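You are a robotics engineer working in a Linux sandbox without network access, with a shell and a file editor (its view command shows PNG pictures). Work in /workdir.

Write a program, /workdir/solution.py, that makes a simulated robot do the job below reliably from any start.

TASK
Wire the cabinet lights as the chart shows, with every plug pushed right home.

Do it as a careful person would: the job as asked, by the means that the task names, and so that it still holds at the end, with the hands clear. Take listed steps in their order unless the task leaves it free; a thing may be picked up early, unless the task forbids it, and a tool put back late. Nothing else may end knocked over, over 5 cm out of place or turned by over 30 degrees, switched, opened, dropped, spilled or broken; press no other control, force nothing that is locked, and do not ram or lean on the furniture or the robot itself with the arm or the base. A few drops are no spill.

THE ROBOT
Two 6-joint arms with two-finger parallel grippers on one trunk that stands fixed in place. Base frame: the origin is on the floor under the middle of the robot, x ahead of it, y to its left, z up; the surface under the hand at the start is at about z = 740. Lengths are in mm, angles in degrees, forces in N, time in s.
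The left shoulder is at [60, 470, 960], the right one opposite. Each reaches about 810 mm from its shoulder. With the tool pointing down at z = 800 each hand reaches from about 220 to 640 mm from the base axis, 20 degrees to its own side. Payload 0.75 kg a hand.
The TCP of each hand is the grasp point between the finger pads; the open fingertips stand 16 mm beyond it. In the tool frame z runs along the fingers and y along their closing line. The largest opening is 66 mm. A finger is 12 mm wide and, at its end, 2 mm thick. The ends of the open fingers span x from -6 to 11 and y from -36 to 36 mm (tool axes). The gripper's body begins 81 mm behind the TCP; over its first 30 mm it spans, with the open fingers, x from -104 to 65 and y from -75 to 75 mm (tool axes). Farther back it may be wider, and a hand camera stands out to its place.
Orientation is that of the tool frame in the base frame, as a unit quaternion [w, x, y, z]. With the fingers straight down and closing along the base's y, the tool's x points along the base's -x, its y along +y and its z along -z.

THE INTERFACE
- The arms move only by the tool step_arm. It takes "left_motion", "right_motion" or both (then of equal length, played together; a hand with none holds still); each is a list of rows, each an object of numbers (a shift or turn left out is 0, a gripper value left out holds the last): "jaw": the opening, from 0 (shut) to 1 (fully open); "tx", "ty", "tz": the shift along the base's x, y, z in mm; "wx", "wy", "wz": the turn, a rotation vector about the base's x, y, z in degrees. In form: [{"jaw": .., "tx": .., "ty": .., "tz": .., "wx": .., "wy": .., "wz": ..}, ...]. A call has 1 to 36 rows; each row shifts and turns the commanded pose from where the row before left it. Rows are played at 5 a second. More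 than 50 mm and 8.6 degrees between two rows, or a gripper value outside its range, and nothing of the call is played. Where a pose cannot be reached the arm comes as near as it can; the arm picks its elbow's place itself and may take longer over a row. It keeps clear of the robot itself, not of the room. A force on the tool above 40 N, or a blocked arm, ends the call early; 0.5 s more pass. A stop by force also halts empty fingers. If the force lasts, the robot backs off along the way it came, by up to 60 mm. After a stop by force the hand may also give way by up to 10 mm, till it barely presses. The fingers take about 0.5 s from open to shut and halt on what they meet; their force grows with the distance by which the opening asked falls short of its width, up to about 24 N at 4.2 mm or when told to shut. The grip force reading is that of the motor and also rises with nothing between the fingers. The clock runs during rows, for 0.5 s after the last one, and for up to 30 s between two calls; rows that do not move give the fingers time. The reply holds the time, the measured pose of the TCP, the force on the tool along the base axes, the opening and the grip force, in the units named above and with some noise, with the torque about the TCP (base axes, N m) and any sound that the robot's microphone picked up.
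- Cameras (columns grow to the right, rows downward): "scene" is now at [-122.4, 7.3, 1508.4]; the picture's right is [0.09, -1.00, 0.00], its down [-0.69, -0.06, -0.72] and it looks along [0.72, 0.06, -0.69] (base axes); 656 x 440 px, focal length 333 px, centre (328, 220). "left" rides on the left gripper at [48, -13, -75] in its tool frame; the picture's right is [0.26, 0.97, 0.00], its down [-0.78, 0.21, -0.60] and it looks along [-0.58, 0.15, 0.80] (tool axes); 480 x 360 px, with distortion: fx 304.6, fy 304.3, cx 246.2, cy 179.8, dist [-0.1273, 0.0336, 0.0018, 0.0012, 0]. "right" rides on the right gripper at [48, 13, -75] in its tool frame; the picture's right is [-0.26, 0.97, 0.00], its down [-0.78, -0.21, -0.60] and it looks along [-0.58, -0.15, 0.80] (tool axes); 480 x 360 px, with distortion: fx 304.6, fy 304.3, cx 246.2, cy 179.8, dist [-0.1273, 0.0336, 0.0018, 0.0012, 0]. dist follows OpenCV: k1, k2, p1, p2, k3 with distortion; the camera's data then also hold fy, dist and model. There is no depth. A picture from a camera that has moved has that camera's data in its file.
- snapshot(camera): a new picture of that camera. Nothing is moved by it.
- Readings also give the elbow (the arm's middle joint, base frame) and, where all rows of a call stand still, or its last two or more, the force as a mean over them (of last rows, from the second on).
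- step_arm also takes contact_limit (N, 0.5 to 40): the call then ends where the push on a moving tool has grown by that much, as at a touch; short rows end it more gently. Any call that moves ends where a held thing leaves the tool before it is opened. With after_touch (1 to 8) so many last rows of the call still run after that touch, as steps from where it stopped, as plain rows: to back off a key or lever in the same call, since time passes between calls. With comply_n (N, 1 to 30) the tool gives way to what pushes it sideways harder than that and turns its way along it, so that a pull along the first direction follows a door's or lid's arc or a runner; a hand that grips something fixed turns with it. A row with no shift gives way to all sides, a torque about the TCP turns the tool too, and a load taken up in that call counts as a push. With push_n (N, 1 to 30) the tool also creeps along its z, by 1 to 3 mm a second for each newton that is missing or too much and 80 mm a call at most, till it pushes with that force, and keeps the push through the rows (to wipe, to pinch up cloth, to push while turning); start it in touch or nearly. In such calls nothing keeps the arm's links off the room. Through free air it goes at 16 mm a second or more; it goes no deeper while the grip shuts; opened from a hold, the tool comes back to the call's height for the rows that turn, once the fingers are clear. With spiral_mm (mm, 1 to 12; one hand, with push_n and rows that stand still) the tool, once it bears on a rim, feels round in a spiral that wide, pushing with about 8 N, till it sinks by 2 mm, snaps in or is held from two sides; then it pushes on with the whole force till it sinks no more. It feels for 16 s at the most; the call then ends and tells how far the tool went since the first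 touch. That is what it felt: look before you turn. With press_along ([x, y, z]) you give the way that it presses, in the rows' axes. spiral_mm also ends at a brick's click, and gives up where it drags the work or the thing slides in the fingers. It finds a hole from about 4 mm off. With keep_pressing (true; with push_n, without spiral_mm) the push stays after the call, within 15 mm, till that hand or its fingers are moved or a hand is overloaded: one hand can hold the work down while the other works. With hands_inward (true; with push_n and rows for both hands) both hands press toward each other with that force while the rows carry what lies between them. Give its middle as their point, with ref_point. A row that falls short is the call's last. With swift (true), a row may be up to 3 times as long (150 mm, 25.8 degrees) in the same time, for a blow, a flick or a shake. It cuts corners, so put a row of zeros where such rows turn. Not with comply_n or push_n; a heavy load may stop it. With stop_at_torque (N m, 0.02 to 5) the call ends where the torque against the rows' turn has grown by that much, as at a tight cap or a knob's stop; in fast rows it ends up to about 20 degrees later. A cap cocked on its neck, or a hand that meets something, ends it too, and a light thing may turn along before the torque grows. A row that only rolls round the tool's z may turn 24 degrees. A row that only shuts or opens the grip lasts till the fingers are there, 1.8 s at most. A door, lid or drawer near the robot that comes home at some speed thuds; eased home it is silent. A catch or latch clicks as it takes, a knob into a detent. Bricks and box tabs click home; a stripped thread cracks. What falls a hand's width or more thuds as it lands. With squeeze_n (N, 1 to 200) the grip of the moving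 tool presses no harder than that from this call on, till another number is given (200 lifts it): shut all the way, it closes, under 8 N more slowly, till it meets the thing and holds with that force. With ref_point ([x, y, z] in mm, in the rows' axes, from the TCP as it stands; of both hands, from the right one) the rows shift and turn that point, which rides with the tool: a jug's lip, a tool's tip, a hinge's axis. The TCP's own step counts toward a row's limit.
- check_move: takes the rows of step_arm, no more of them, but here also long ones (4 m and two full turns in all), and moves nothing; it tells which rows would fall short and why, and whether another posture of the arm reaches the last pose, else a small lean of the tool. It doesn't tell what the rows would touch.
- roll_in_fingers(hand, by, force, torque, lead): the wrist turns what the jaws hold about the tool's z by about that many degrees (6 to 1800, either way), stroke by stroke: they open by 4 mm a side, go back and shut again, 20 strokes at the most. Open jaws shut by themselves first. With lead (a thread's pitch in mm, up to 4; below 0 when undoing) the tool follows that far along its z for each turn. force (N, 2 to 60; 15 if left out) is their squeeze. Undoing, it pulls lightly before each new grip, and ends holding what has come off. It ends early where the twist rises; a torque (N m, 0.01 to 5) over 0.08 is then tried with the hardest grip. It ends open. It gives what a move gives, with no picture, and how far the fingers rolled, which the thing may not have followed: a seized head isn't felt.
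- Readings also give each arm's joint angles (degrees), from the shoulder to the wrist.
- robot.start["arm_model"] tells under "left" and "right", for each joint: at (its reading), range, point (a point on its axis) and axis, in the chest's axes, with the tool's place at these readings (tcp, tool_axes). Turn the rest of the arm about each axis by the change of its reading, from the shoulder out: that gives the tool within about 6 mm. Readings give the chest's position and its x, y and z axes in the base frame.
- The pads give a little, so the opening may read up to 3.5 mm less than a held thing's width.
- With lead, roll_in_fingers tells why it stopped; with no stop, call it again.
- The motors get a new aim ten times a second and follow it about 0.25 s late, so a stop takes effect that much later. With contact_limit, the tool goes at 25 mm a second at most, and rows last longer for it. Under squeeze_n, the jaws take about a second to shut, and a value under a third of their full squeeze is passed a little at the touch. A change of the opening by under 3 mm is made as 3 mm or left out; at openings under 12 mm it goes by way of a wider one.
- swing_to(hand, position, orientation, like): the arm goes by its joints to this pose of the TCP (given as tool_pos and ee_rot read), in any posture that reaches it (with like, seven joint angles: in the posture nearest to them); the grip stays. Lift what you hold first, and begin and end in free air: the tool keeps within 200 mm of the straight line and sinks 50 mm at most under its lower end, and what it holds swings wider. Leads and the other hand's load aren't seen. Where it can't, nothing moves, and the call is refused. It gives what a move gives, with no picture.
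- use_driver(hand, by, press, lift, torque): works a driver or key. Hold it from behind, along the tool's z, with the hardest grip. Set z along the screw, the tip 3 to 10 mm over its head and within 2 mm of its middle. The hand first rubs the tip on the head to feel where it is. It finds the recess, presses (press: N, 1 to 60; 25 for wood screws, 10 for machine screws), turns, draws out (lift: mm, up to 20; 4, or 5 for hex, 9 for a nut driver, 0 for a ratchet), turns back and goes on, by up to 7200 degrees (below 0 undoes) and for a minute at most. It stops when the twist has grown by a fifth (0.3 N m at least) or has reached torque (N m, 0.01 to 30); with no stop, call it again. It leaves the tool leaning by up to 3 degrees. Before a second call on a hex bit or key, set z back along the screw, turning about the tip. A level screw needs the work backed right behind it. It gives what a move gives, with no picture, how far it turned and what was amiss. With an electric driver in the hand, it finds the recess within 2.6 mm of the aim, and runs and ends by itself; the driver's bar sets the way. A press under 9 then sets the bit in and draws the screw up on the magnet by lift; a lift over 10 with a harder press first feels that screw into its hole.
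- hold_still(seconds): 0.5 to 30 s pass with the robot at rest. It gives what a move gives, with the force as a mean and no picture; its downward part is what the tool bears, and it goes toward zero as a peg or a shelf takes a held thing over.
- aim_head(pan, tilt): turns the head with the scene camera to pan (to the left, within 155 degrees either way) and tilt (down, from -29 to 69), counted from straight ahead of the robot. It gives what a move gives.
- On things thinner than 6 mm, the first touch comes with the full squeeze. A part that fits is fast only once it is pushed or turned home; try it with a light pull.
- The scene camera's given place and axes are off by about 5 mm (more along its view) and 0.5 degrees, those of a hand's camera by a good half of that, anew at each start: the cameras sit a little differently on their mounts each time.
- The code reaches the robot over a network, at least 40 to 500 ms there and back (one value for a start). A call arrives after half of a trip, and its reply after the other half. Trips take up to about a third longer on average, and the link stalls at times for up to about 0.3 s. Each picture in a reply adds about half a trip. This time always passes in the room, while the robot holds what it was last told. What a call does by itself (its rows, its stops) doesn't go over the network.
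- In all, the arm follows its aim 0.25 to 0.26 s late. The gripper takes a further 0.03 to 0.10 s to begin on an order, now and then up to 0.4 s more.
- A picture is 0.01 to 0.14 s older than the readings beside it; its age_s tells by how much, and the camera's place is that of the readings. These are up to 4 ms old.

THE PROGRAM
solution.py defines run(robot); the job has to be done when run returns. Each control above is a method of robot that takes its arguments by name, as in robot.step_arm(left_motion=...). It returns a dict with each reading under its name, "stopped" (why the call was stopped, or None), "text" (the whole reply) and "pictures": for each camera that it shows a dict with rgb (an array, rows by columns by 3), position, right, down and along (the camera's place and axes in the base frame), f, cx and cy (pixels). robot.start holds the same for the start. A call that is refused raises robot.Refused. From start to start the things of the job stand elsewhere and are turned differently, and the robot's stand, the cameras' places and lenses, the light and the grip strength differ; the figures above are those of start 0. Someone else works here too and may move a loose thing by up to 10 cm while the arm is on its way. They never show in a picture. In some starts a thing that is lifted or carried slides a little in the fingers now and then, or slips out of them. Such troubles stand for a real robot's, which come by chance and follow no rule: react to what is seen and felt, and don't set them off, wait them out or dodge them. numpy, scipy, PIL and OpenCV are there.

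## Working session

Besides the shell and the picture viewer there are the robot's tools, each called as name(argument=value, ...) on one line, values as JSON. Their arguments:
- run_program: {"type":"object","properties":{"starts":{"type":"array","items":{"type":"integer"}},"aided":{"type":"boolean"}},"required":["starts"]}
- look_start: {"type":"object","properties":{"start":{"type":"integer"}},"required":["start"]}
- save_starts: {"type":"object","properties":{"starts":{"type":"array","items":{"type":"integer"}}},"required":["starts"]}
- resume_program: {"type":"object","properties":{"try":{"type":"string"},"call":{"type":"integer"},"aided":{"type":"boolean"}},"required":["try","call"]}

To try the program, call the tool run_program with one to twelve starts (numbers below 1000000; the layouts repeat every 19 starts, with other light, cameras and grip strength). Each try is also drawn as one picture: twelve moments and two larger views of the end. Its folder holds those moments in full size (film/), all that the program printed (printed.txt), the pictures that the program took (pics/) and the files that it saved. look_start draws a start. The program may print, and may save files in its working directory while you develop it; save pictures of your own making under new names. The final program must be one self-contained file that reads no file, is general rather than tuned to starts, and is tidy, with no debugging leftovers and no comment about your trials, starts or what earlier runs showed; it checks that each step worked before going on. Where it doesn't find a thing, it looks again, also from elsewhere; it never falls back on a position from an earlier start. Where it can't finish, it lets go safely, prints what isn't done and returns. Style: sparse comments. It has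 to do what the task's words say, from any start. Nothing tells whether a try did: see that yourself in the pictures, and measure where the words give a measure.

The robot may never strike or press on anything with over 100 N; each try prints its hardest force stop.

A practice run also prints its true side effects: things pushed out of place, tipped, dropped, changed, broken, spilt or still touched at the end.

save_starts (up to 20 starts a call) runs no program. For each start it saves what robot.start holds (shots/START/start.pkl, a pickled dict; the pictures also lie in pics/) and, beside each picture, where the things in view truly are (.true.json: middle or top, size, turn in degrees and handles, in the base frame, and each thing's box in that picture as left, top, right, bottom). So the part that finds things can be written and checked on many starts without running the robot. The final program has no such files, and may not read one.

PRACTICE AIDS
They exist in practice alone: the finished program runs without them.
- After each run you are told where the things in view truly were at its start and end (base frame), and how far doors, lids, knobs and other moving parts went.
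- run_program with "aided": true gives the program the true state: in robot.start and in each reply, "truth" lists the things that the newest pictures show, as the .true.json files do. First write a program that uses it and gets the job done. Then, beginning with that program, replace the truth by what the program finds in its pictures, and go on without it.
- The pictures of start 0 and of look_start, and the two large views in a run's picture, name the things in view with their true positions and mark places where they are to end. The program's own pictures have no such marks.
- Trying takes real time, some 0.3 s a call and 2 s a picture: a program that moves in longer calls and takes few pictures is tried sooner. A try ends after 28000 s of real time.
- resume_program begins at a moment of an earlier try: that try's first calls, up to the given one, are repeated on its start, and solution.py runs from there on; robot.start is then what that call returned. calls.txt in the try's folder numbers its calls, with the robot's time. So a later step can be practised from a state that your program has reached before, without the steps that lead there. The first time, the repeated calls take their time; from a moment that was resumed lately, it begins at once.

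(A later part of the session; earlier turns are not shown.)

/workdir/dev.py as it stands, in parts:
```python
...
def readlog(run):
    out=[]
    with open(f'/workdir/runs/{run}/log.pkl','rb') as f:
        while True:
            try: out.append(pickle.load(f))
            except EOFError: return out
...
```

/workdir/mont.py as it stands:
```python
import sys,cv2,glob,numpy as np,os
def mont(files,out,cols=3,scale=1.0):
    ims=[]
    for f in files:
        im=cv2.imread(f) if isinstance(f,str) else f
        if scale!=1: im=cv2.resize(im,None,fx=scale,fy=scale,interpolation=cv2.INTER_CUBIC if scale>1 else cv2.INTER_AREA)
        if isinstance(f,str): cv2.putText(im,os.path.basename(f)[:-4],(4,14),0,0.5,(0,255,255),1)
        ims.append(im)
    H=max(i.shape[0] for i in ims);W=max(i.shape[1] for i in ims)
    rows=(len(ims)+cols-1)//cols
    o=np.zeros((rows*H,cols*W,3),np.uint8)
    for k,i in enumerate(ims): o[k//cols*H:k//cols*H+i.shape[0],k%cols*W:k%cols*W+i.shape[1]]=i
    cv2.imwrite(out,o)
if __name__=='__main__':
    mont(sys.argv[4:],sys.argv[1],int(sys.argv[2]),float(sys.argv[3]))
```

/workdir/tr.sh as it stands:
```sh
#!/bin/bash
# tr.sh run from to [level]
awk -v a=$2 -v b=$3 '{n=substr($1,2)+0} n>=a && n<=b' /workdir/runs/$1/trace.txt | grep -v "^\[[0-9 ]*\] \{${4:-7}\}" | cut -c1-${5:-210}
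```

```bash
cd /workdir && cat src/b_vision.py src/c_arm.py
```

```text
class View:
    """A picture with its lens, the camera's pose and a mask of what the fingers hide."""

    def __init__(self, picture):
        self.rgb = picture["rgb"].astype(np.float32)
        self.focal = np.array([picture["f"], picture.get("fy", picture["f"])])
        self.centre = np.array([picture["cx"], picture["cy"]])
        self.dist = np.array(picture.get("dist", np.zeros(5)), float)
        axes = np.column_stack([picture["right"], picture["down"], picture["along"]])
        self.camera = pose(picture["position"], Rotation.from_matrix(axes).as_matrix())
        self.clear = np.ones(self.rgb.shape[:2], np.float32)

    def pixels(self, points):
        """Pixels of points in the camera's frame; those far outside the lens's field are sent off the picture."""
        flat = points[..., :2] / np.maximum(points[..., 2:], 1e-3)
        x, y = flat[..., 0], flat[..., 1]
        r2 = np.minimum(x * x + y * y, 2.0)
        k1, k2, p1, p2, _ = self.dist
        gain = 1 + k1 * r2 + k2 * r2 * r2
        near = r2 < 2.0
        bent = np.stack([x * gain + near * (2 * p1 * x * y + p2 * (r2 + 2 * x * x)),
                         y * gain + near * (p1 * (r2 + 2 * y * y) + 2 * p2 * x * y)], -1)
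        return np.clip(bent * self.focal + self.centre, -8000, 8000)

    def project(self, points):
        return self.pixels(carry(inverse(self.camera), points))

    def shows(self, pixels):
        return sample(self.clear, pixels) > 0.99

    def flatten(self, xs, ys, z):
        """The level plane at height z as a picture, rows along xs, with the mask of where it is seen."""
        grid = np.stack(np.meshgrid(xs, ys, [z], indexing="ij"), -1)[:, :, 0]
        pixels = self.project(grid)
        return sample(self.rgb, pixels), self.shows(pixels)


def sample(image, pixels):
    count = pixels[..., 0].size
    flat = np.zeros((-(-count // 512) * 512 + 512, 2), np.float32)
    flat[:count] = pixels.reshape(-1, 2)
    values = cv2.remap(image, flat.reshape(-1, 512, 2), None, cv2.INTER_LINEAR)
    return values.reshape(len(flat), -1)[:count].reshape(pixels.shape[:-1] + image.shape[2:])


# Points on an object's edges. tint is the direction of the colour step going inward (zero: any step).
Edges = namedtuple("Edges", "point tangent inward tint weight")
BRIGHT, DARK, ANY = np.full(3, 0.577), np.full(3, -0.577), np.zeros(3)


def edges(points, tangents, inwards, tint, weight=1.0):
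    points = np.asarray(points, float)
    spread = [np.broadcast_to(np.asarray(part, float), points.shape) for part in (tangents, inwards, tint)]
    return Edges(points, *spread, np.full(len(points), weight))


def joined(groups):
    return Edges(*[np.concatenate(parts) for parts in zip(*groups)])


def subset(outline, keep):
    return Edges(*[part[keep] for part in outline])


def line_edges(start, end, inward, tint, weight=1.0, spacing=3.0):
    start, end = np.array(start, float), np.array(end, float)
    length = np.linalg.norm(end - start)
    steps = np.linspace(2.0, length - 2.0, max(2, int(length / spacing)))[:, None] / length
    return edges(start + steps * (end - start), unit(end - start), inward, tint, weight)


def ring_edges(middle, radius, first, second, count, tint, weight=1.0):
    angles = np.linspace(0, 2 * np.pi, count, endpoint=False)[:, None]
    outward = np.cos(angles) * first + np.sin(angles) * second
    return edges(middle + radius * outward, np.cross(np.cross(first, second), outward), -outward, tint, weight)


def edge_normals(view, outline, placed):
    """Pixels and inward normals of edge points, for an object at the pose `placed` in the camera's frame."""
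    pixels = view.pixels(carry(placed, outline.point))
    along = unit(view.pixels(carry(placed, outline.point + 0.05 * outline.tangent)) - pixels)
    inward = view.pixels(carry(placed, outline.point + 0.05 * outline.inward)) - pixels
    normals = np.column_stack([-along[:, 1], along[:, 0]])
    return pixels, normals * np.sign((normals * inward).sum(1))[:, None]


def edge_steps(view, outline, pixels, normals, span):
    """The colour step at each offset along each normal."""
    offsets = np.arange(-span - 1, span + 1.01, 0.5)
    across = np.column_stack([-normals[:, 1], normals[:, 0]])[:, None]
    line = pixels[:, None] + offsets[None, :, None] * normals[:, None]
    profile = sum(sample(view.rgb, line + side * across) for side in (-1, 0, 1)) / 3
    step = profile[:, 4:] - profile[:, :-4]
    steps = np.where(outline.tint.any(1)[:, None], (step * outline.tint[:, None]).sum(2), np.linalg.norm(step, axis=2))
    seen = view.shows(line)
    return offsets[2:-2], np.where(seen[:, 4:] & seen[:, :-4], steps, 0.0)


def find_edges(view, outline, pixels, normals, span):
    offsets, steps = edge_steps(view, outline, pixels, normals, span + 0.5)
    best = np.argmax(np.sqrt(np.maximum(steps, 0)) * (1 - 0.3 * (offsets / span) ** 2), axis=1)
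    best = np.clip(best, 1, len(offsets) - 2)
    rows = np.arange(len(best))
    before, peak, after = (steps[rows, best + k] for k in (-1, 0, 1))
    bend = np.minimum(before - 2 * peak + after, -1e-6)
    found = offsets[best] + 0.5 * np.clip(0.5 * (before - after) / bend, -2, 2)
    return found, np.where((before > 0) & (after > 0), np.clip((peak - 6) / 20, 0, 1), 0.0)


def best_shift(view, outline, pixels, normals, reach):
    """The shift of the whole outline in the picture that meets the most edges, and how well it does."""
    offsets, steps = edge_steps(view, outline, pixels, normals, 1.5 * reach)
    steps = np.sqrt(np.clip(steps, 0, 80)) * outline.weight[:, None]
    axis = np.arange(-reach, reach + 0.1)
    shifts = np.stack(np.meshgrid(axis, axis), -1).reshape(-1, 2)
    index = np.rint((normals @ shifts.T - offsets[0]) * 2).astype(int)
    score = np.take_along_axis(steps, np.clip(index, 0, len(offsets) - 1), 1).sum(0)
    score *= 1 - 0.1 * (shifts ** 2).sum(1) / reach ** 2
    return shifts[score.argmax()], score.max()


Fit = namedtuple("Fit", "values covariance support share")


def fit_outline(view, outline_at, place, prior, reach=0, start=None, spans=(4, 3, 2, 2)):
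    """Fit the parameters of place(), an object's pose in the camera's frame, to the edges in the picture."""
    information = np.linalg.inv(prior)
    values = np.zeros(len(prior)) if start is None else np.array(start, float)
    for number, span in enumerate(spans):
        outline = outline_at(place(values))
        pixels, normals = edge_normals(view, outline, place(values))
        if reach and number == 0 and len(pixels):
            pixels = pixels + best_shift(view, outline, pixels, normals, reach)[0]
        seen = view.shows(pixels + 2 * normals) & view.shows(pixels - 2 * normals)
        if seen.sum() < 6:
            return Fit(values, prior, 0.0, 0.0)
        outline, pixels, normals = subset(outline, seen), pixels[seen], normals[seen]
        found, strength = find_edges(view, outline, pixels, normals, span)
        goal = (pixels * normals).sum(1) + found

        def misses(trial):
            return (view.pixels(carry(place(trial), outline.point)) * normals).sum(1) - goal

        for scale in (np.inf if reach and number == 0 else span, span / 2, span / 4):
            miss = misses(values)
            slope = np.column_stack([(misses(values + step) - miss) / 0.01 for step in 0.01 * np.eye(len(values))])
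            weight = strength * outline.weight / (1 + (miss / scale) ** 2)
            total = information + slope.T @ (slope * weight[:, None])
            values = values - np.linalg.solve(total, slope.T @ (weight * miss) + information @ values)
    support = (strength * outline.weight)[np.abs(misses(values)) < 1.0].sum()
    return Fit(values, np.linalg.inv(total), support, support / outline.weight.sum())


def label_edges(near, far, middle, half):
    z, left, right = BOX_HEIGHT + 0.5, middle + half, middle - half
    return [line_edges((near, right, z), (near, left, z), X, BRIGHT),
            line_edges((far, right, z), (far, left, z), -X, BRIGHT),
            line_edges((near, right, z), (far, right, z), Y, BRIGHT),
            line_edges((near, left, z), (far, left, z), -Y, BRIGHT)]


def panel_faces():
    """The printed and moulded edges of the boxes, each group with the direction from which it can be seen."""
    groups = []
    for name, (middle, width, _) in BOXES.items():
        left, right, back, top = middle + width / 2, middle - width / 2, BOX_DEPTH - 0.7, BOX_HEIGHT - 0.7
        if name.startswith("lamp"):
            groups.append((ring_edges(np.array([44.6, middle, 25.7]), 24.8, X, Y, 40, BRIGHT), Z))
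        else:
            groups += [(side, Z) for side in label_edges(37.1, 55.5, middle, width / 2 - 7)]
        groups += [(line_edges((back, right, top), (back, left, top), -X, ANY, 0.4, 5), -X),
                   (line_edges((0, left - 0.7, top), (back, left - 0.7, top), -Y, ANY, 0.4, 5), -Y),
                   (line_edges((0, right + 0.7, top), (back, right + 0.7, top), Y, ANY, 0.4, 5), Y),
                   (line_edges((0.7, right, 0.7), (0.7, left, 0.7), Z, ANY, 0.25, 5), -X)]
    for name, y in SOCKETS.items():
        groups += [(side, Z) for side in label_edges(3.85, 17.2, y, 12.15)]
        groups.append((ring_edges(np.array([0, y, SOCKET_Z]), PINS[SOCKET_KIND[name]][0] + 0.27, Y, Z, 12, DARK), -X))
    return joined([group for group, _ in groups]), np.concatenate([[face] * len(group.point) for group, face in groups])


PANEL_EDGES, PANEL_FACING = panel_faces()


def panel_outline(placed):
    to_camera = unit(inverse(placed)[:3, 3] - PANEL_EDGES.point)
    least = np.where(PANEL_FACING[:, 1] == 0, 0.3, 0.05)
    return subset(PANEL_EDGES, (to_camera * PANEL_FACING).sum(1) > least)


def row_template(xs, ys):
    """The tops of the boxes as seen from above."""
    x, y = np.meshgrid(xs, ys, indexing="ij")
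    image = np.full(x.shape + (3,), (130, 150, 150), np.float32)
    row = (x > 0) & (x < BOX_DEPTH)
    image[row & (abs(y) < 345)] = (80, 85, 85)
    for name, (middle, width, colour) in BOXES.items():
        image[row & (abs(y - middle) < width / 2)] = colour
        if name.startswith("lamp"):
            image[np.hypot(x - 44.6, y - middle) < 24.8] = (235, 235, 220)
        else:
            image[(abs(x - 46.3) < 9.2) & (abs(y - middle) < width / 2 - 7)] = 200
    for middle in SOCKETS.values():
        image[(abs(x - 10.5) < 6.7) & (abs(y - middle) < 12.2)] = 200
    return image


def detail(image, seen):
    seen = seen.astype(np.float32)
    mean = cv2.GaussianBlur(image * seen[..., None], (0, 0), 5) / (cv2.GaussianBlur(seen, (0, 0), 5)[..., None] + 1e-6)
    return (image - mean) * seen[..., None]


def match_row(view, reach, yaws):
    """Search the row of boxes near where the view's pose puts it; gives the camera's pose and the likeness."""
    xs, ys = np.arange(-20.0, 92, 2), np.arange(-380.0, 380, 2)
    template = row_template(xs, ys)
    template = detail(template, np.ones(template.shape[:2]))
    wide_x, wide_y = np.arange(-20.0 - reach, 92 + reach, 2), np.arange(-380.0 - reach, 380 + reach, 2)
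    given, best = view.camera, (None, -1.0)
    for yaw in yaws:
        view.camera = pose(given[:3, 3], turn(yaw * Z) @ given[:3, :3])
        image, seen = view.flatten(wide_x, wide_y, BOX_HEIGHT)
        image = detail(image, seen)
        energy = cv2.matchTemplate((image ** 2).sum(2), np.ones(template.shape[:2], np.float32), cv2.TM_CCORR)
        likeness = cv2.matchTemplate(image, template, cv2.TM_CCORR) / np.sqrt((energy + 1e6) * (template ** 2).sum())
        i, j = np.unravel_index(likeness.argmax(), likeness.shape)
        if likeness[i, j] > best[1]:
            best = (pose((reach - 2 * i, reach - 2 * j, 0)) @ view.camera, likeness[i, j])
    view.camera = given
    return best


def finger_outline(opening):
    groups = []
    for side in (1, -1):
        flip = np.array([1, side, 1])
        heel, toe = np.array([7.9, opening / 2, 16.2]) * flip, np.array([-1.8, opening / 2, 16.2]) * flip
        back = heel + 2.05 * side * Y
        groups += [line_edges(back, back + np.array([6.0, 13.1, -30]) * flip, -X, DARK),
                   line_edges(toe, toe + np.array([-12.5, 3.5, -35]) * flip, side * Y, DARK),
                   line_edges(heel, toe, side * Y, DARK, spacing=1.8)]
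    return joined(groups)


FINGER_PARTS = [
    [(7.9, 0, 16.2), (7.9, 2.1, 16.2), (-1.8, 0, 16.2), (18, 24, -33), (18, 4.5, -33), (-28, 7.3, -57), (-28, 40, -57)],
    [(x, y, z) for x, z in ((19, -31), (12, -26), (24, -45), (-28, -57), (-10, -30)) for y in (12, 75)],
]


def fill_hull(view, mask, points, value):
    """Paint the outline of a convex solid, given by its corners in the camera's frame."""
    pairs = np.triu_indices(len(points), 1)
    steps = np.linspace(0, 1, 5)[:, None, None]
    dense = points[pairs[0]] * steps + points[pairs[1]] * (1 - steps)
    hull = cv2.convexHull(np.rint(view.pixels(dense.reshape(-1, 3)) * 8).astype(np.int32))
    cv2.fillConvexPoly(mask, hull, value, cv2.LINE_8, 3)


def hide_fingers(view, mount, opening):
    for side in (1, -1):
        for part in FINGER_PARTS:
            corners = (np.array(part, float) + opening / 2 * Y) * [1, side, 1]
            fill_hull(view, view.clear, carry(inverse(mount), corners), 0.0)
    view.clear = cv2.erode(view.clear, np.ones((3, 3), np.uint8))


# A plug's outline as it shows, less the mirroring edges: body length, width and rounding, pin radius and reach.
PLUG_LOOKS = {"black": (25.2, 12.3, 1.4, 3.15, 43.0), "white": (25.8, 13.0, 1.95, 1.6, 26.5)}


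def plug_parts(kind):
    """Body, boot and pin as clouds of corners; x runs along the pin from the middle of the body."""
    length, width, rounding, radius, tip = PLUG_LOOKS[kind]

    def rings(*sections):
        angles = np.linspace(0, 2 * np.pi, 16, endpoint=False)
        return np.array([(x, r * np.cos(a), r * np.sin(a)) for x, r in sections for a in angles])

    signs = np.array([(a, b, c) for a in (1, -1) for b in (1, -1) for c in (1, -1)])
    corner = np.array([length, width, width]) / 2 - rounding + rounding * unit(np.array([X, Y, Z, X + Y, Y + Z, X + Z]))
    body = (signs[:, None] * corner).reshape(-1, 3)
    boot = rings((-length / 2, 4.0), (-length / 2 - BOOT_LENGTH, 2.8))
    dome = [(tip - radius + radius * np.sin(a), radius * np.cos(a)) for a in np.radians([0, 25, 50, 75])]
    return body, boot, rings((length / 2, radius), *dome)


PLUG_PARTS = {kind: plug_parts(kind) for kind in PINS}
PLUG_TINT = {"black": DARK, "white": unit(np.array([1.0, 0.2, 0.4]))}


def plug_outline(kind, placed):
    """The plug's silhouette as seen from the camera; a white one also shows the near edge of its top."""
    parts = PLUG_PARTS[kind]
    flats = [(seen[:, :2] / seen[:, 2:] * 300).astype(np.float32) for seen in (carry(placed, part) for part in parts)]
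    orders = [cv2.convexHull(flat, returnPoints=False)[:, 0] for flat in flats]
    groups = []
    for number, (part, flat, order) in enumerate(zip(parts, flats, orders)):
        loop = np.r_[order, order[0]]
        lengths = np.r_[0, np.cumsum(np.linalg.norm(np.diff(flat[loop], axis=0), axis=1))]
        marks = np.linspace(0, lengths[-1], (64, 20, 36)[number], endpoint=False)
        side = np.searchsorted(lengths, marks, "right") - 1
        share = ((marks - lengths[side]) / np.diff(lengths)[side])[:, None]
        first, second = loop[side], loop[side + 1]
        points = part[first] + share * (part[second] - part[first])
        spots = flat[first] + share * (flat[second] - flat[first])
        keep = np.ones(len(points), bool) if number != 1 else points[:, 0] > part[:, 0].min() + 1
        for other in set(range(3)) - {number}:
            hull = flats[other][orders[other]]
            keep &= [cv2.pointPolygonTest(hull, (float(u), float(v)), True) < -0.7 for u, v in spots]
        at_tip = points[:, 0] > part[:, 0].max() - PINS[kind][0]
        tint, weight = (ANY, 0.5 + at_tip) if number == 2 else (PLUG_TINT[kind], 1.0)
        tangents = unit(part[second] - part[first])
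        if number == 0 and kind == "white":
            weight = np.where(points[:, 2] < 0, 0.5, 1.0)
        groups.append(subset(edges(points, tangents, unit(part.mean(0) - points), tint, weight), keep))
    eye = inverse(placed)[:3, 3]
    if kind == "white" and abs(eye[0]) > BODY_LENGTH:
        x, z = np.sign(eye[0]) * (BODY_LENGTH / 2 - 0.7), BODY_WIDTH / 2 - 0.6
        groups.append(line_edges((x, -6, z), (x, 6, z), -x * X, ANY, spacing=1.2))
    return joined(groups)


def hide_plug(view, kind, placed):
    mask = np.ones_like(view.clear)
    for part in PLUG_PARTS[kind]:
        corners = np.rint(view.pixels(carry(placed, part)) * 8).astype(np.int32)
        cv2.fillConvexPoly(mask, cv2.convexHull(corners), 0.0, cv2.LINE_8, 3)
    view.clear = view.clear * cv2.erode(mask, np.ones((3, 3), np.uint8))


ROW_KEYS = ("tx", "ty", "tz", "wx", "wy", "wz")
JOINTS = [0, 1, 3, 4, 5, 6]
FULL_OPENING = 66.0


def read_pose(reply, side):
    w, x, y, z = reply[side + "_ee_rot"]
    return pose(reply[side + "_tool_pos"], Rotation.from_quat([x, y, z, w]).as_matrix())


class Arm:
    """One arm with its camera. It learns from the pictures where the hand truly is, and moves it against friction."""

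    def __init__(self, robot, side, base):
        self.robot, self.side, self.base = robot, side, base
        self.sign = 1 if side == "left" else -1
        self.model = robot.start["arm_model"][side]
        self.reply = robot.start
        self.mount = None
        # Errors of the readings: six joint offsets, then a pose error that wanders as the arm moves.
        self.errors = np.zeros(12)
        self.doubt = np.diag(np.repeat([0.7, 3.0, 0.0, 0.0], 3) ** 2)
        self.last_fix = None
        # Each joint stays put until its aim is a band away; slack is where the aim stands within that band.
        self.band = np.array([0.2, 0.75, 0.27, 0.12, 0.14, 0.12])
        self.slack = np.zeros(6)
        self.refresh()

    def refresh(self):
        chest = self.base @ pose(self.robot.start["chest position"], np.array(self.robot.start["chest axes"]).T)
        self.shoulder = carry(chest, self.model["point"][1])
        self.jacobian = self.tool_motions(chest)
        self.error_map = np.c_[self.jacobian, np.eye(6)]
        self.reading = self.base @ read_pose(self.reply, self.side)
        self.pose = nudged(self.reading, self.error_map @ self.errors)

    @property
    def angles(self):
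        return np.array(self.reply[self.side + "_joint angles"])[JOINTS]

    @property
    def opening(self):
        return self.reply[self.side + "_opening"]

    @property
    def force(self):
        return np.linalg.norm(self.reply[self.side + "_ft_force"])

    def tool_motions(self, frame):
        """The tool's motion for one degree of each joint, with the chest at this frame."""
        axes, points = [], []
        for joint, angle in zip(JOINTS, self.angles):
            axis, point = unit(np.array(self.model["axis"][joint])), np.array(self.model["point"][joint])
            axes.append(frame[:3, :3] @ axis)
            points.append(carry(frame, point))
            rotation = turn(axis * (angle - self.model["at"][joint]))
            frame = frame @ pose(point - rotation @ point, rotation)
        return np.c_[np.radians(np.cross(axes, carry(frame, self.model["tcp"]) - np.array(points))), axes].T

    def stretch(self, goal):
        """How far the wrist would be from the shoulder with the hand at the goal."""
        wrist = carry(nudged(goal, -self.error_map @ self.errors), -200 * Z)
        return np.linalg.norm(wrist - self.shoulder)

    def twist(self, hand):
        """How far the wrist is rolled from its middle with the hand at this pose."""
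        x, y, _ = hand[:3, 3] - self.shoulder
        return (heading(hand) - np.degrees(np.arctan2(y, x))) % 360 - 180

    def play(self, steps, opening=None, rest=2, **options):
        """Play rows of pose steps, given in the panel's axes."""
        before, jacobian = self.angles, self.jacobian
        to_base = self.base[:3, :3].T
        rows = [dict(zip(ROW_KEYS, map(float, np.r_[to_base @ step[:3], to_base @ step[3:]]))) for step in steps]
        rows += [{"tx": 0.0} for _ in range(rest)]
        if opening is not None:
            rows[0]["jaw"] = float(opening / FULL_OPENING)
        self.reply = self.robot.step_arm(**{self.side + "_motion": rows}, **options)
        self.refresh()
        moved = self.angles - before
        asked = np.linalg.lstsq((jacobian + self.jacobian) / 2, sum(steps, np.zeros(6)), rcond=1e-3)[0]
        slack = np.where(abs(moved) > 0.25, self.band * np.sign(moved), self.slack + asked - moved)
        self.slack = np.clip(slack, -self.band, self.band)
        return self.reply

    def steps_for(self, change, pace=30.0):
        count = int(max(1, np.ceil(np.linalg.norm(change[:3]) / pace), np.ceil(np.linalg.norm(change[3:]) / 6)))
        return [change / count] * count

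    def take_up(self, change):
        """The extra step that brings each joint's aim to the edge of its band, ready for this motion."""
        jacobian = self.jacobian
        wanted = np.linalg.lstsq(jacobian, change, rcond=1e-3)[0]
        edge = np.where(abs(wanted) > 0.02, self.band * np.sign(wanted), self.slack)
        return jacobian @ (edge - self.slack)

    def move(self, *goals, opening=None, pace=30.0, **options):
        """Move through these poses, never rolling the wrist by way of its stop."""
        path = [self.pose]
        for goal in goals:
            if abs(self.twist(goal) - self.twist(path[-1])) > 150:
                middle = (path[-1][:3, 3] + goal[:3, 3]) / 2
                roll = (self.twist(goal) + self.twist(path[-1])) / 2 - self.twist(hand_pose(middle))
                path.append(hand_pose(middle, 0, roll))
            path.append(goal)
        legs = [offset(start, end) for start, end in zip(path, path[1:])]
        steps = [step for leg in legs for step in self.steps_for(leg, pace)]
        steps[0] = steps[0] + self.take_up(legs[0])
        for first in range(0, len(steps), 32):
            self.play(steps[first:first + 32], opening, 1, **options)
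            if self.reply["stopped"]:
                raise Trouble(f"the {self.side} hand was stopped on its way")

    def travel(self, goal, height, **options):
        """Rise to the height, cross over and sink to the goal."""
        start = self.pose
        over = [pose((*place[:2, 3], max(place[2, 3], height)), place[:3, :3]) for place in (start, goal)]
        self.move(*over[int(start[2, 3] > height - 5):], *[goal] * int(goal[2, 3] < height), **options)

    def settle(self, goal, within, opening=None):
        """Move until the hand is at the goal."""
        for _ in range(4):
            self.move(goal, opening=opening)
            miss = offset(self.pose, goal)
            if np.linalg.norm(miss[:3]) < within and np.linalg.norm(miss[3:]) < within:
                break

    def press(self, direction, force, rows, steps=(), **options):
        direction = self.base[:3, :3].T @ unit(direction)
        return self.play(steps, None, rows, push_n=force, press_along=direction.tolist(), **options)

    def rebase(self, base):
        """Take the panel's new place, to be confirmed by the next fix."""
        self.base = base
        self.doubt[6:, 6:] += np.diag(np.repeat([5.0, 0.7], 3) ** 2)
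        self.refresh()

    def jaws(self, opening, rest=5, **options):
        return self.play([], opening, rest, **options)

    def look(self):
        view = View(self.robot.snapshot(camera=self.side)["pictures"][self.side])
        return self.register(view)

    def register(self, view):
        if self.mount is None:
            self.mount = self.find_mount(view)
        hide_fingers(view, self.mount, self.opening)
        view.camera = self.pose @ self.mount
        return view

    def find_mount(self, view):
        """The camera's true place on the gripper, from where the open fingers show in its picture."""
        given = inverse(read_pose(self.reply, self.side)) @ view.camera
        outline = finger_outline(self.opening)
        fit = fit_outline(view, lambda _: outline, lambda shift: inverse(pose(shift) @ given),
                          np.eye(3) * 16.0, reach=24, spans=(10, 7, 5, 3, 2, 2))
        if fit.share < 0.5:
            raise Trouble(f"the {self.side} camera does not show its fingers")
        return pose(fit.values) @ given

    def fix(self, view, wide=False):
        """Correct the hand's pose by the boxes in the view; tells whether they were recognised."""
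        doubt = self.doubt.copy()
        if wide:
            doubt[6:, 6:] += np.diag(np.repeat([12.0, 1.5], 3) ** 2)
        elif self.last_fix is None:
            return False
        else:
            travel = offset(self.last_fix, self.reading)
            way = np.linalg.norm(travel[:3]) / 100 + np.linalg.norm(travel[3:]) / 12
            doubt[6:, 6:] += np.diag(np.repeat([0.7 + 1.2 * way, 0.15 + 0.4 * way], 3) ** 2)
        mapping, guess = self.error_map, self.pose
        prior = mapping @ doubt @ mapping.T

        def place(error):
            return inverse(nudged(guess, error) @ self.mount)

        if wide:
            start = offset(guess, match_row(view, 50, np.arange(-9, 9.1, 1.5))[0] @ inverse(self.mount))
            fit = fit_outline(view, panel_outline, place, prior, 4, start, spans=(8, 6, 5, 4, 3, 3, 2, 2))
        else:
            fit = fit_outline(view, panel_outline, place, prior, reach=12)
        if fit.support < (80 if wide else 15) or fit.share < 0.55:
            return False
        gain = doubt @ mapping.T @ np.linalg.inv(prior)
        self.errors = self.errors + gain @ fit.values
        self.errors[6:] += offset(nudged(self.reading, mapping @ self.errors), nudged(guess, fit.values))
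        self.refresh()
        self.doubt = doubt - gain @ (prior - fit.covariance) @ gain.T
        self.last_fix = self.reading
        view.camera = self.pose @ self.mount
        return True


def find_panel(picture):
    """The robot's base in the panel frame, from a picture of the scene camera, or None."""
    view = View(picture)
    given = view.camera
    view.camera = pose((-380, 0, -PANEL_Z)) @ given
    camera, likeness = match_row(view, 300, np.arange(-24, 25, 2.0))
    if likeness < 0.35:
        return None
    view.camera = camera
    view.camera, _ = match_row(view, 20, np.arange(-1.5, 1.6, 0.25))
    return view.camera @ inverse(given)
```

```bash
cd /workdir && cat vw.py y15.py && python vw.py 012_start55:11 012_start52:11,23,116 012_start42:137
```

```text
import pickle,numpy as np,cv2
from core import *
from dev import readlog
from mont import mont
np.set_printoptions(precision=2,suppress=True,linewidth=200)
def views(run):
    L=readlog(run);out=[]
    with open(f'/workdir/runs/{run}/views.pkl','rb') as f:
        while True:
            try: n,tag,kind,what,cam,bits=pickle.load(f)
            except EOFError: return out
            m=n
            while m>0 and L[m][0]!='snapshot': m-=1
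            out.append((n,tag,kind,what,Lazy(L[m][2],cam,bits)))
class Lazy:
    def __init__(s,o,cam,bits): s.o,s.cam,s.bits=o,cam,bits
    def __call__(s):
        v=View(list(s.o['pictures'].values())[0]);v.camera=s.cam.copy()
        v.clear=np.unpackbits(s.bits)[:v.clear.size].reshape(v.clear.shape).astype(np.float32);return v
def overlay(v,kind,P,box=None,s=3,label=''):
    T=inverse(v.camera)@P
    U=v.pixels(carry(T,plug_outline(kind,T).point))
    if box is None:
        c=(U.min(0)+U.max(0))/2;box=(int(np.clip(c[0]-60,0,360)),int(np.clip(c[1]-85,0,190)),120,170)
    x0,y0,w,h=box
    im=cv2.resize(v.rgb[y0:y0+h,x0:x0+w,::-1].astype(np.uint8),None,fx=s,fy=s,interpolation=cv2.INTER_CUBIC)
    for u in U: cv2.circle(im,tuple((((u-[x0,y0])*s+.5*(s-1))*16).astype(int)),14,(0,0,255),-1,cv2.LINE_AA,4)
    cv2.putText(im,label,(4,14),0,0.5,(0,255,255),1)
    return im
if __name__=='__main__':
    import sys
    ims=[]
    for spec in sys.argv[1:]:
        run,calls=spec.split(':');V=views(run)
        for c in map(int,calls.split(',')):
            W=[w for w in V if w[0]==c and w[1] in ('measure','fit','look','__init__')]
            n,tag,kind,(g,P,sh),v=max(W,key=lambda w:w[3][2])
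            ims.append(overlay(v(),kind,P,label=f'{run[9:]}:{c} {tag} {sh:.2f}'))
    mont(ims,'v/a.png',4)
import sys
from vw import *
ims=[]
for spec in sys.argv[1:]:
    run,calls=spec.split(':');V=views(run)
    for n in map(int,calls.split(',')):
        W=[w for w in V if w[0]<=n and w[1] in('fix','find')];w=W[-1];v=w[4]()
        im=v.rgb[:,:,::-1].astype(np.uint8).copy()
        o=panel_outline(inverse(v.camera));U=v.project(o.point)
        for u in U[v.shows(U)]: cv2.circle(im,tuple((u*16).astype(int)),6,(0,0,255),-1,cv2.LINE_AA,4)
        for x in V:
            if x[0]==w[0] and x[1]=='find':
                for kind,P,sh,cab in x[3][1]:
                    for u in v.project(carry(P,plug_outline(kind,inverse(v.camera)@P).point)): cv2.circle(im,tuple((u*16).astype(int)),6,(0,255,0),-1,cv2.LINE_AA,4)
                    for u in v.project(np.c_[cab,np.full(len(cab),x[3][0]+4)]): cv2.circle(im,tuple((u*16).astype(int)),10,(255,0,255),-1,cv2.LINE_AA,4)
        cv2.putText(im,f'{run} {w[0]}',(4,14),0,0.5,(0,255,255),1);ims.append(im)
mont(ims,'v/a.png',3);print('ok')
```

View /workdir/v/a.png

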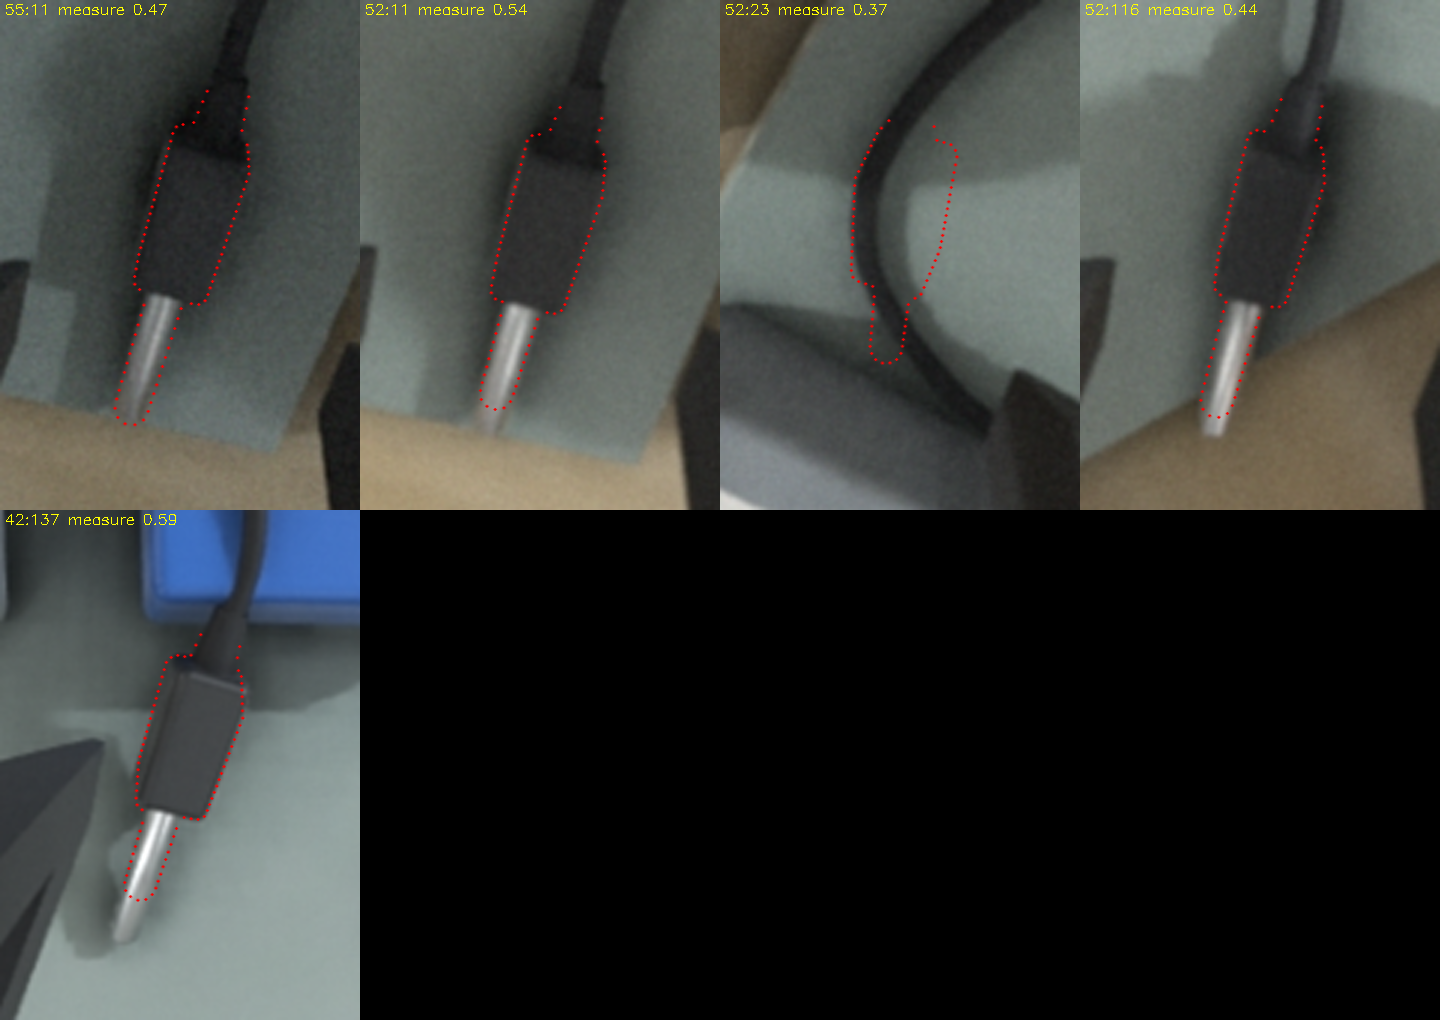

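```bash
cd /workdir && ./tr.sh 012_start44 229 254 9 330; echo; grep -E "FIND|TROUBLE|HOME|set_down|END" runs/012_start55/trace.txt | cut -c1-150 | tail -n +25 | head -40
```

```text
[229 307] HOME splitter IN
[232 310]       fix right  True [-0.2 -0.8 -0.4 -0.2  0.5  0. ]
[232 310] plugs 0.0 [ 207.7 -258.6    6.5] h-2 d0 0.85 20 []; [ 207.3 -116.     6.5] h-0 d0 0.77 28 []; [207.3 -52.    6.5] h0 d0 0.74 48 []; [ 207.5 -194.8    6.5] h-0 d0 0.71 27 [];
[232 310] plugs 24.6
[232 310] plugs -18.0
[234 318] plugs 0.0 [ 207.9 -115.7    6.5] h0 d0 0.75 28 []; [208.  -51.7   6.5] h1 d0 0.74 48 []; [ 208.2 -194.6    6.5] h-0 d0 0.74 79 []; [ 208.2 -258.5    6.5] h-1 d0 0.73 20 [];
[234 318] FIND ('white', ['lamp A', 'splitter A'], None) [ 208.2 -194.6    6.5] h-0 d0 lamp A
[236 323]       fix right  False [0. 0. 0. 0. 0. 0.]
[236 323]       fit [ 4.7  2.5  1.6 -0.   0.   0.6] 0.82
[236 323]       fit [ 2.8  2.8  4.6 -4.3  1.5 -0.2] 0.86
[236 323]   measure [ 213.8 -192.3    6.5] h0 d0 | err [-0.2  1.7  0.5] true d0
[240 328]       settle [ 1.5 -0.2 -0.9  0.3 -0.2 -0.1]
[241 328]       fix right  False [0. 0. 0. 0. 0. 0.]
[241 328]       fit [-0.7  0.8  2.1 -0.  -0.   0.1] 0.75
[241 328]       fit [ 0.2  0.6  1.3  0.5 -2.1  0.4] 0.79
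[241 328]   measure [ 214.6 -191.8    6.5] h0 d0 | err [0.6 2.3 0.5] true d0
[243 330]       settle [ 0.4  0.2  0.2  0.1 -0.1  0. ]
[244 332]    press right 3 [590.6, -200.4, 778.5] [-10.62, -5.55, 6.17]
[246 334]       fit [ 3.9 -0.5 -1.  -0.   0.3  0. ] 0.25
[246 334] grasp right True 11.8 p13 share 0.25 [ 1.7  0.  11.9] [ 214.6 -192.6    6.5] h0 d0 | err [ 0.6  2.4 -0.5] true d0
[248 337]       fit [ 0.8 -0.   1.  -0.  -0.1 -0. ] 0.62
[248 337]       fit [ 0.9  0.2  2.1 -0.   2.6 -0.2] 0.72
[248 337]       fix right  False [0. 0. 0. 0. 0. 0.]
[248 337]     look False 0.62 held [ 0.7 -0.  11.1] tip [ 167.2 -114.4   52.7] h-0 d0 | err [0.2 2.6 0.9] true d0
[250 338]       fit [ 0.4  0.1  0.2 -0.   0.1 -0. ] 0.62
[250 338]       fit [ 0.3  0.2  0.9 -0.   2.6 -0.2] 0.72
[250 338]       fix right  False [0. 0. 0. 0. 0. 0.]
[250 338]       fix right wide False [0. 0. 0. 0. 0. 0.]
[250 338]     look False 0.62 held [ 0.3  0.  11. ] tip [ 167.3 -114.4   52.9] h0 d1 | err [1.3 2.6 1.1] true d0
[251 338] follow_panel done
[253 341]       fit [ 0.3  0.   0.  -0.   0.2 -0. ] 0.34
[253 341]       fit [-0.4  0.2  1.1 -0.   2.7 -0.2] 0.53
[253 341]       fix right  False [0. 0. 0. 0. 0. 0.]
[253 341]       fix right wide False [0. 0. 0. 0. 0. 0.]
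[253 341]     look False 0.53 held [0.5 0.2 9.8] tip [ 166.1 -116.9   52.2] h-0 d3 | err [1.2 0.2 1.7] true d0
[253 341] regain_sight TROUBLE the socket is not to be seen
[253 341] carry_over TROUBLE the socket is not to be seen
[253 341] connect TROUBLE the socket is not to be seen

[451 902] set_down done
[453 905] FIND ('white', ['lamp B'], 'splitter B') [ 133.8 -129.6    6.5] h-51 d0 lamp B
[466 932] set_down done
[468 934] FIND ('white', ['lamp B'], 'splitter B') [139.1 -98.    6.5] h-44 d0 lamp B
[483 963] set_down done
[485 966] FIND ('white', ['lamp B'], 'splitter B') [139.9 -70.    6.5] h-37 d0 lamp B
[500 995] set_down done
[502 998] FIND ('white', ['lamp B'], 'splitter B') [138.7 -72.9   6.5] h-38 d0 lamp B
[518 1028] set_down done
[520 1031] FIND ('white', ['lamp B'], 'splitter B') [141.3 -76.    6.5] h-37 d0 lamp B
[536 1060] set_down done
[538 1063] FIND ('white', ['lamp B'], 'splitter B') [140.2 -76.3   6.5] h-37 d0 lamp B
[556 1095] set_down done
[558 1098] FIND ('white', ['lamp B'], 'splitter B') [138.4 -78.9   6.5] h-39 d0 lamp B
[572 1126] set_down done
[574 1128] FIND ('white', ['lamp B'], 'splitter B') [142.5 -78.6   6.5] h-36 d0 lamp B
[590 1160] set_down done
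[613 1192] END real 1727 cpu 237
```

```bash
cd /workdir && python y15.py 012_start44:232,234,249,253 012_start38:57 012_start55:68
```

```text
ok
```

View /workdir/v/a.png

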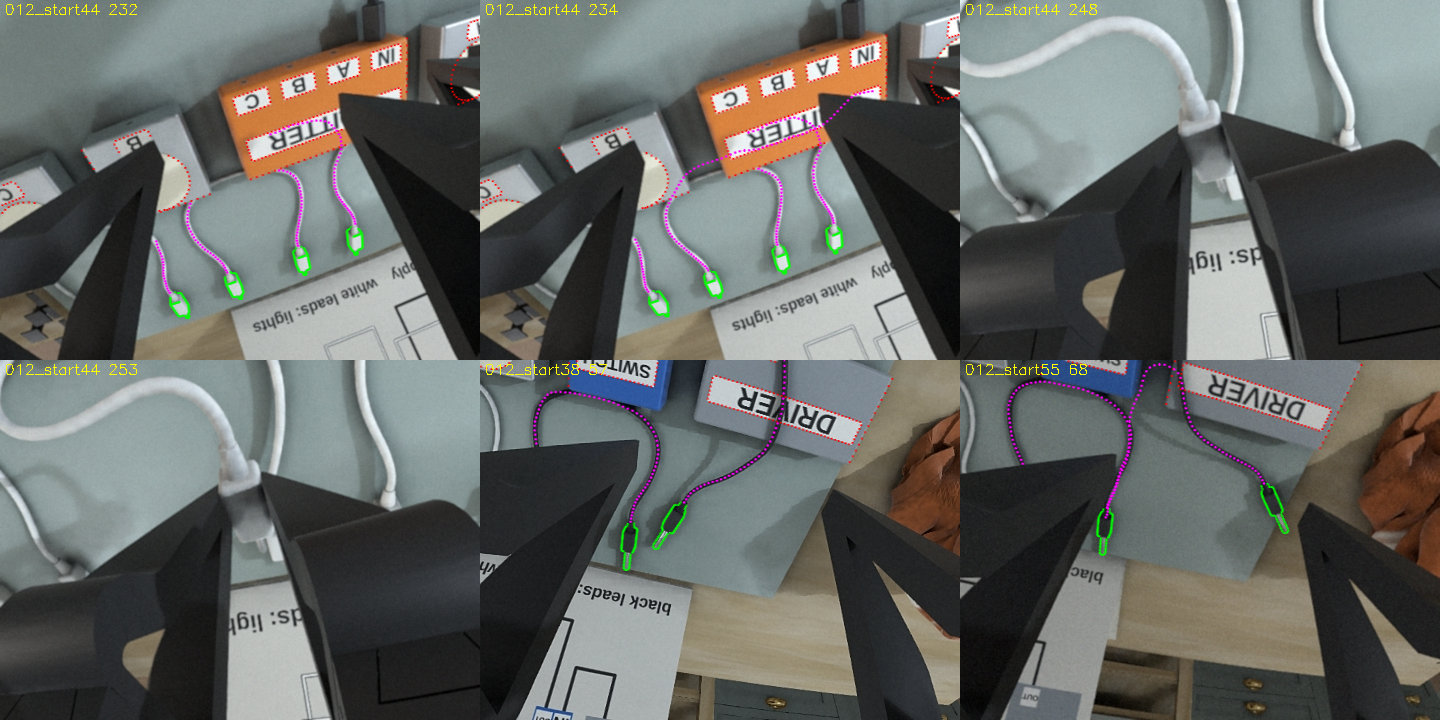

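```bash
cd /workdir && cat dev.py | head -30; python - <<'E'
from dev import readlog
import numpy as np
L=readlog('012_start44')
for n in range(226,251):
    name,k,o=L[n]
    h='left' if 'left_motion' in k else 'right' if 'right_motion' in k else k.get('camera')
    s=''
    if name=='step_arm':
        rows=k[h+'_motion'];s=np.round([sum(r.get(a,0) for r in rows) for a in ('tx','ty','tz')])
    print(n,name,h,s,o.get('left_tool_pos'),o.get('right_tool_pos'),o.get('stopped'),[l for l in o['text'].split('\n') if not l.startswith(('left','right','chest','head ','time','stops so'))][:2])
E
```

```text
import json,cv2,numpy as np,glob,pickle
from scipy.spatial.transform import Rotation as Rot
def load(path):
    d=json.load(open(path[:-4]+'.json'))
    d={k:(np.array(v) if isinstance(v,list) else v) for k,v in d.items()}
    d['rgb']=cv2.imread(path)[:,:,::-1].copy()
    return d
def pose(d):
    R=Rot.from_matrix(np.c_[d['right'],d['down'],d['along']]).as_matrix()
    return R,np.array(d['position'],float)
def proj(d,P,Rt=None):
    R,t=Rt if Rt is not None else pose(d)
    q=(P-t)@R
    x=q[...,0]/q[...,2];y=q[...,1]/q[...,2]
    if 'dist' in d:
        k1,k2,p1,p2,k3=d['dist'];r2=x*x+y*y;k=1+k1*r2+k2*r2*r2
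        x,y=x*k+2*p1*x*y+p2*(r2+2*x*x),y*k+p1*(r2+2*y*y)+2*p2*x*y
    return np.stack([d['f']*x+d['cx'],d.get('fy',d['f'])*y+d['cy']],-1)
def top(d,z,x0,x1,y0,y1,s=2,Rt=None):
    xs=np.arange(x1,x0,-1/s);ys=np.arange(y1,y0,-1/s)
    X,Y=np.meshgrid(xs,ys,indexing='ij')
    uv=proj(d,np.stack([X,Y,0*X+z],-1),Rt).astype(np.float32)
    return cv2.remap(d['rgb'][:,:,::-1],uv[...,0],uv[...,1],cv2.INTER_CUBIC)
def grid(im,x1,y1,s,step=20):
    im=im.copy()
    for y in range(-1000,1000,step):
        c=int((y1-y)*s)
        if 0<=c<im.shape[1]:
            cv2.line(im,(c,0),(c,8),(0,0,255),1)
            if y%(2*step)==0: cv2.putText(im,str(y),(c-10,20),0,0.4,(0,0,255),1)
226 snapshot left  None None None ['taken']
227 step_arm left [0. 0. 0.] [367.7, -40.4, 782.3] [313.2, -240.1, 768.6] None []
228 step_arm left [0. 0. 0.] [367.7, -40.0, 781.7] [313.3, -240.0, 768.7] None []
229 step_arm left [-3. -9. 63.] [372.7, -51.7, 848.0] [313.4, -239.9, 768.7] None []
230 step_arm left [-41. 485. 151.] [372.2, -51.4, 862.7] [313.4, -239.9, 768.7] None []
231 step_arm right [101. 199. 168.] [381.2, -44.0, 861.7] [363.2, -161.2, 896.9] None []
232 snapshot right  None None None ['taken']
233 step_arm right [ 75. 138.  28.] [382.9, -43.2, 861.7] [364.9, -160.3, 896.8] None []
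234 snapshot right  None None None ['taken']
235 step_arm right [214. -49. -69.] [371.4, -51.0, 861.5] [573.7, -197.3, 831.5] None []
236 snapshot right  None None None ['taken']
237 step_arm right [  8.  -4. -38.] [371.3, -51.1, 861.4] [582.9, -202.9, 793.3] None []
238 step_arm right [ 7. -0. 19.] [371.3, -51.2, 861.3] [584.0, -205.3, 790.2] None []
239 step_arm right [1. 7. 9.] [371.3, -51.3, 861.2] [582.5, -202.1, 793.5] None []
240 step_arm right [ 2. -4.  0.] [371.2, -51.3, 861.1] [586.1, -202.4, 796.0] None []
241 snapshot right  None None None ['taken']
242 step_arm right [  2.  -1. -27.] [371.2, -51.4, 861.0] [588.6, -202.0, 790.4] None []
243 step_arm right [-0.  0. -9.] [371.1, -51.5, 860.7] [589.1, -201.4, 781.4] None []
244 step_arm right [0. 0. 0.] [371.0, -51.6, 860.5] [590.6, -200.4, 778.5] None []
245 step_arm right [0. 0. 0.] [371.0, -51.7, 860.4] [592.1, -202.4, 778.4] None []
246 snapshot right  None None None ['taken']
247 step_arm right [-248.  257.   60.] [371.0, -51.8, 860.5] [517.0, -122.4, 823.9] None []
248 snapshot right  None None None ['taken']
249 step_arm right [-138.  125.   51.] [371.0, -51.9, 860.6] [516.8, -122.5, 824.0] None []
250 snapshot right  None None None ['taken']
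```

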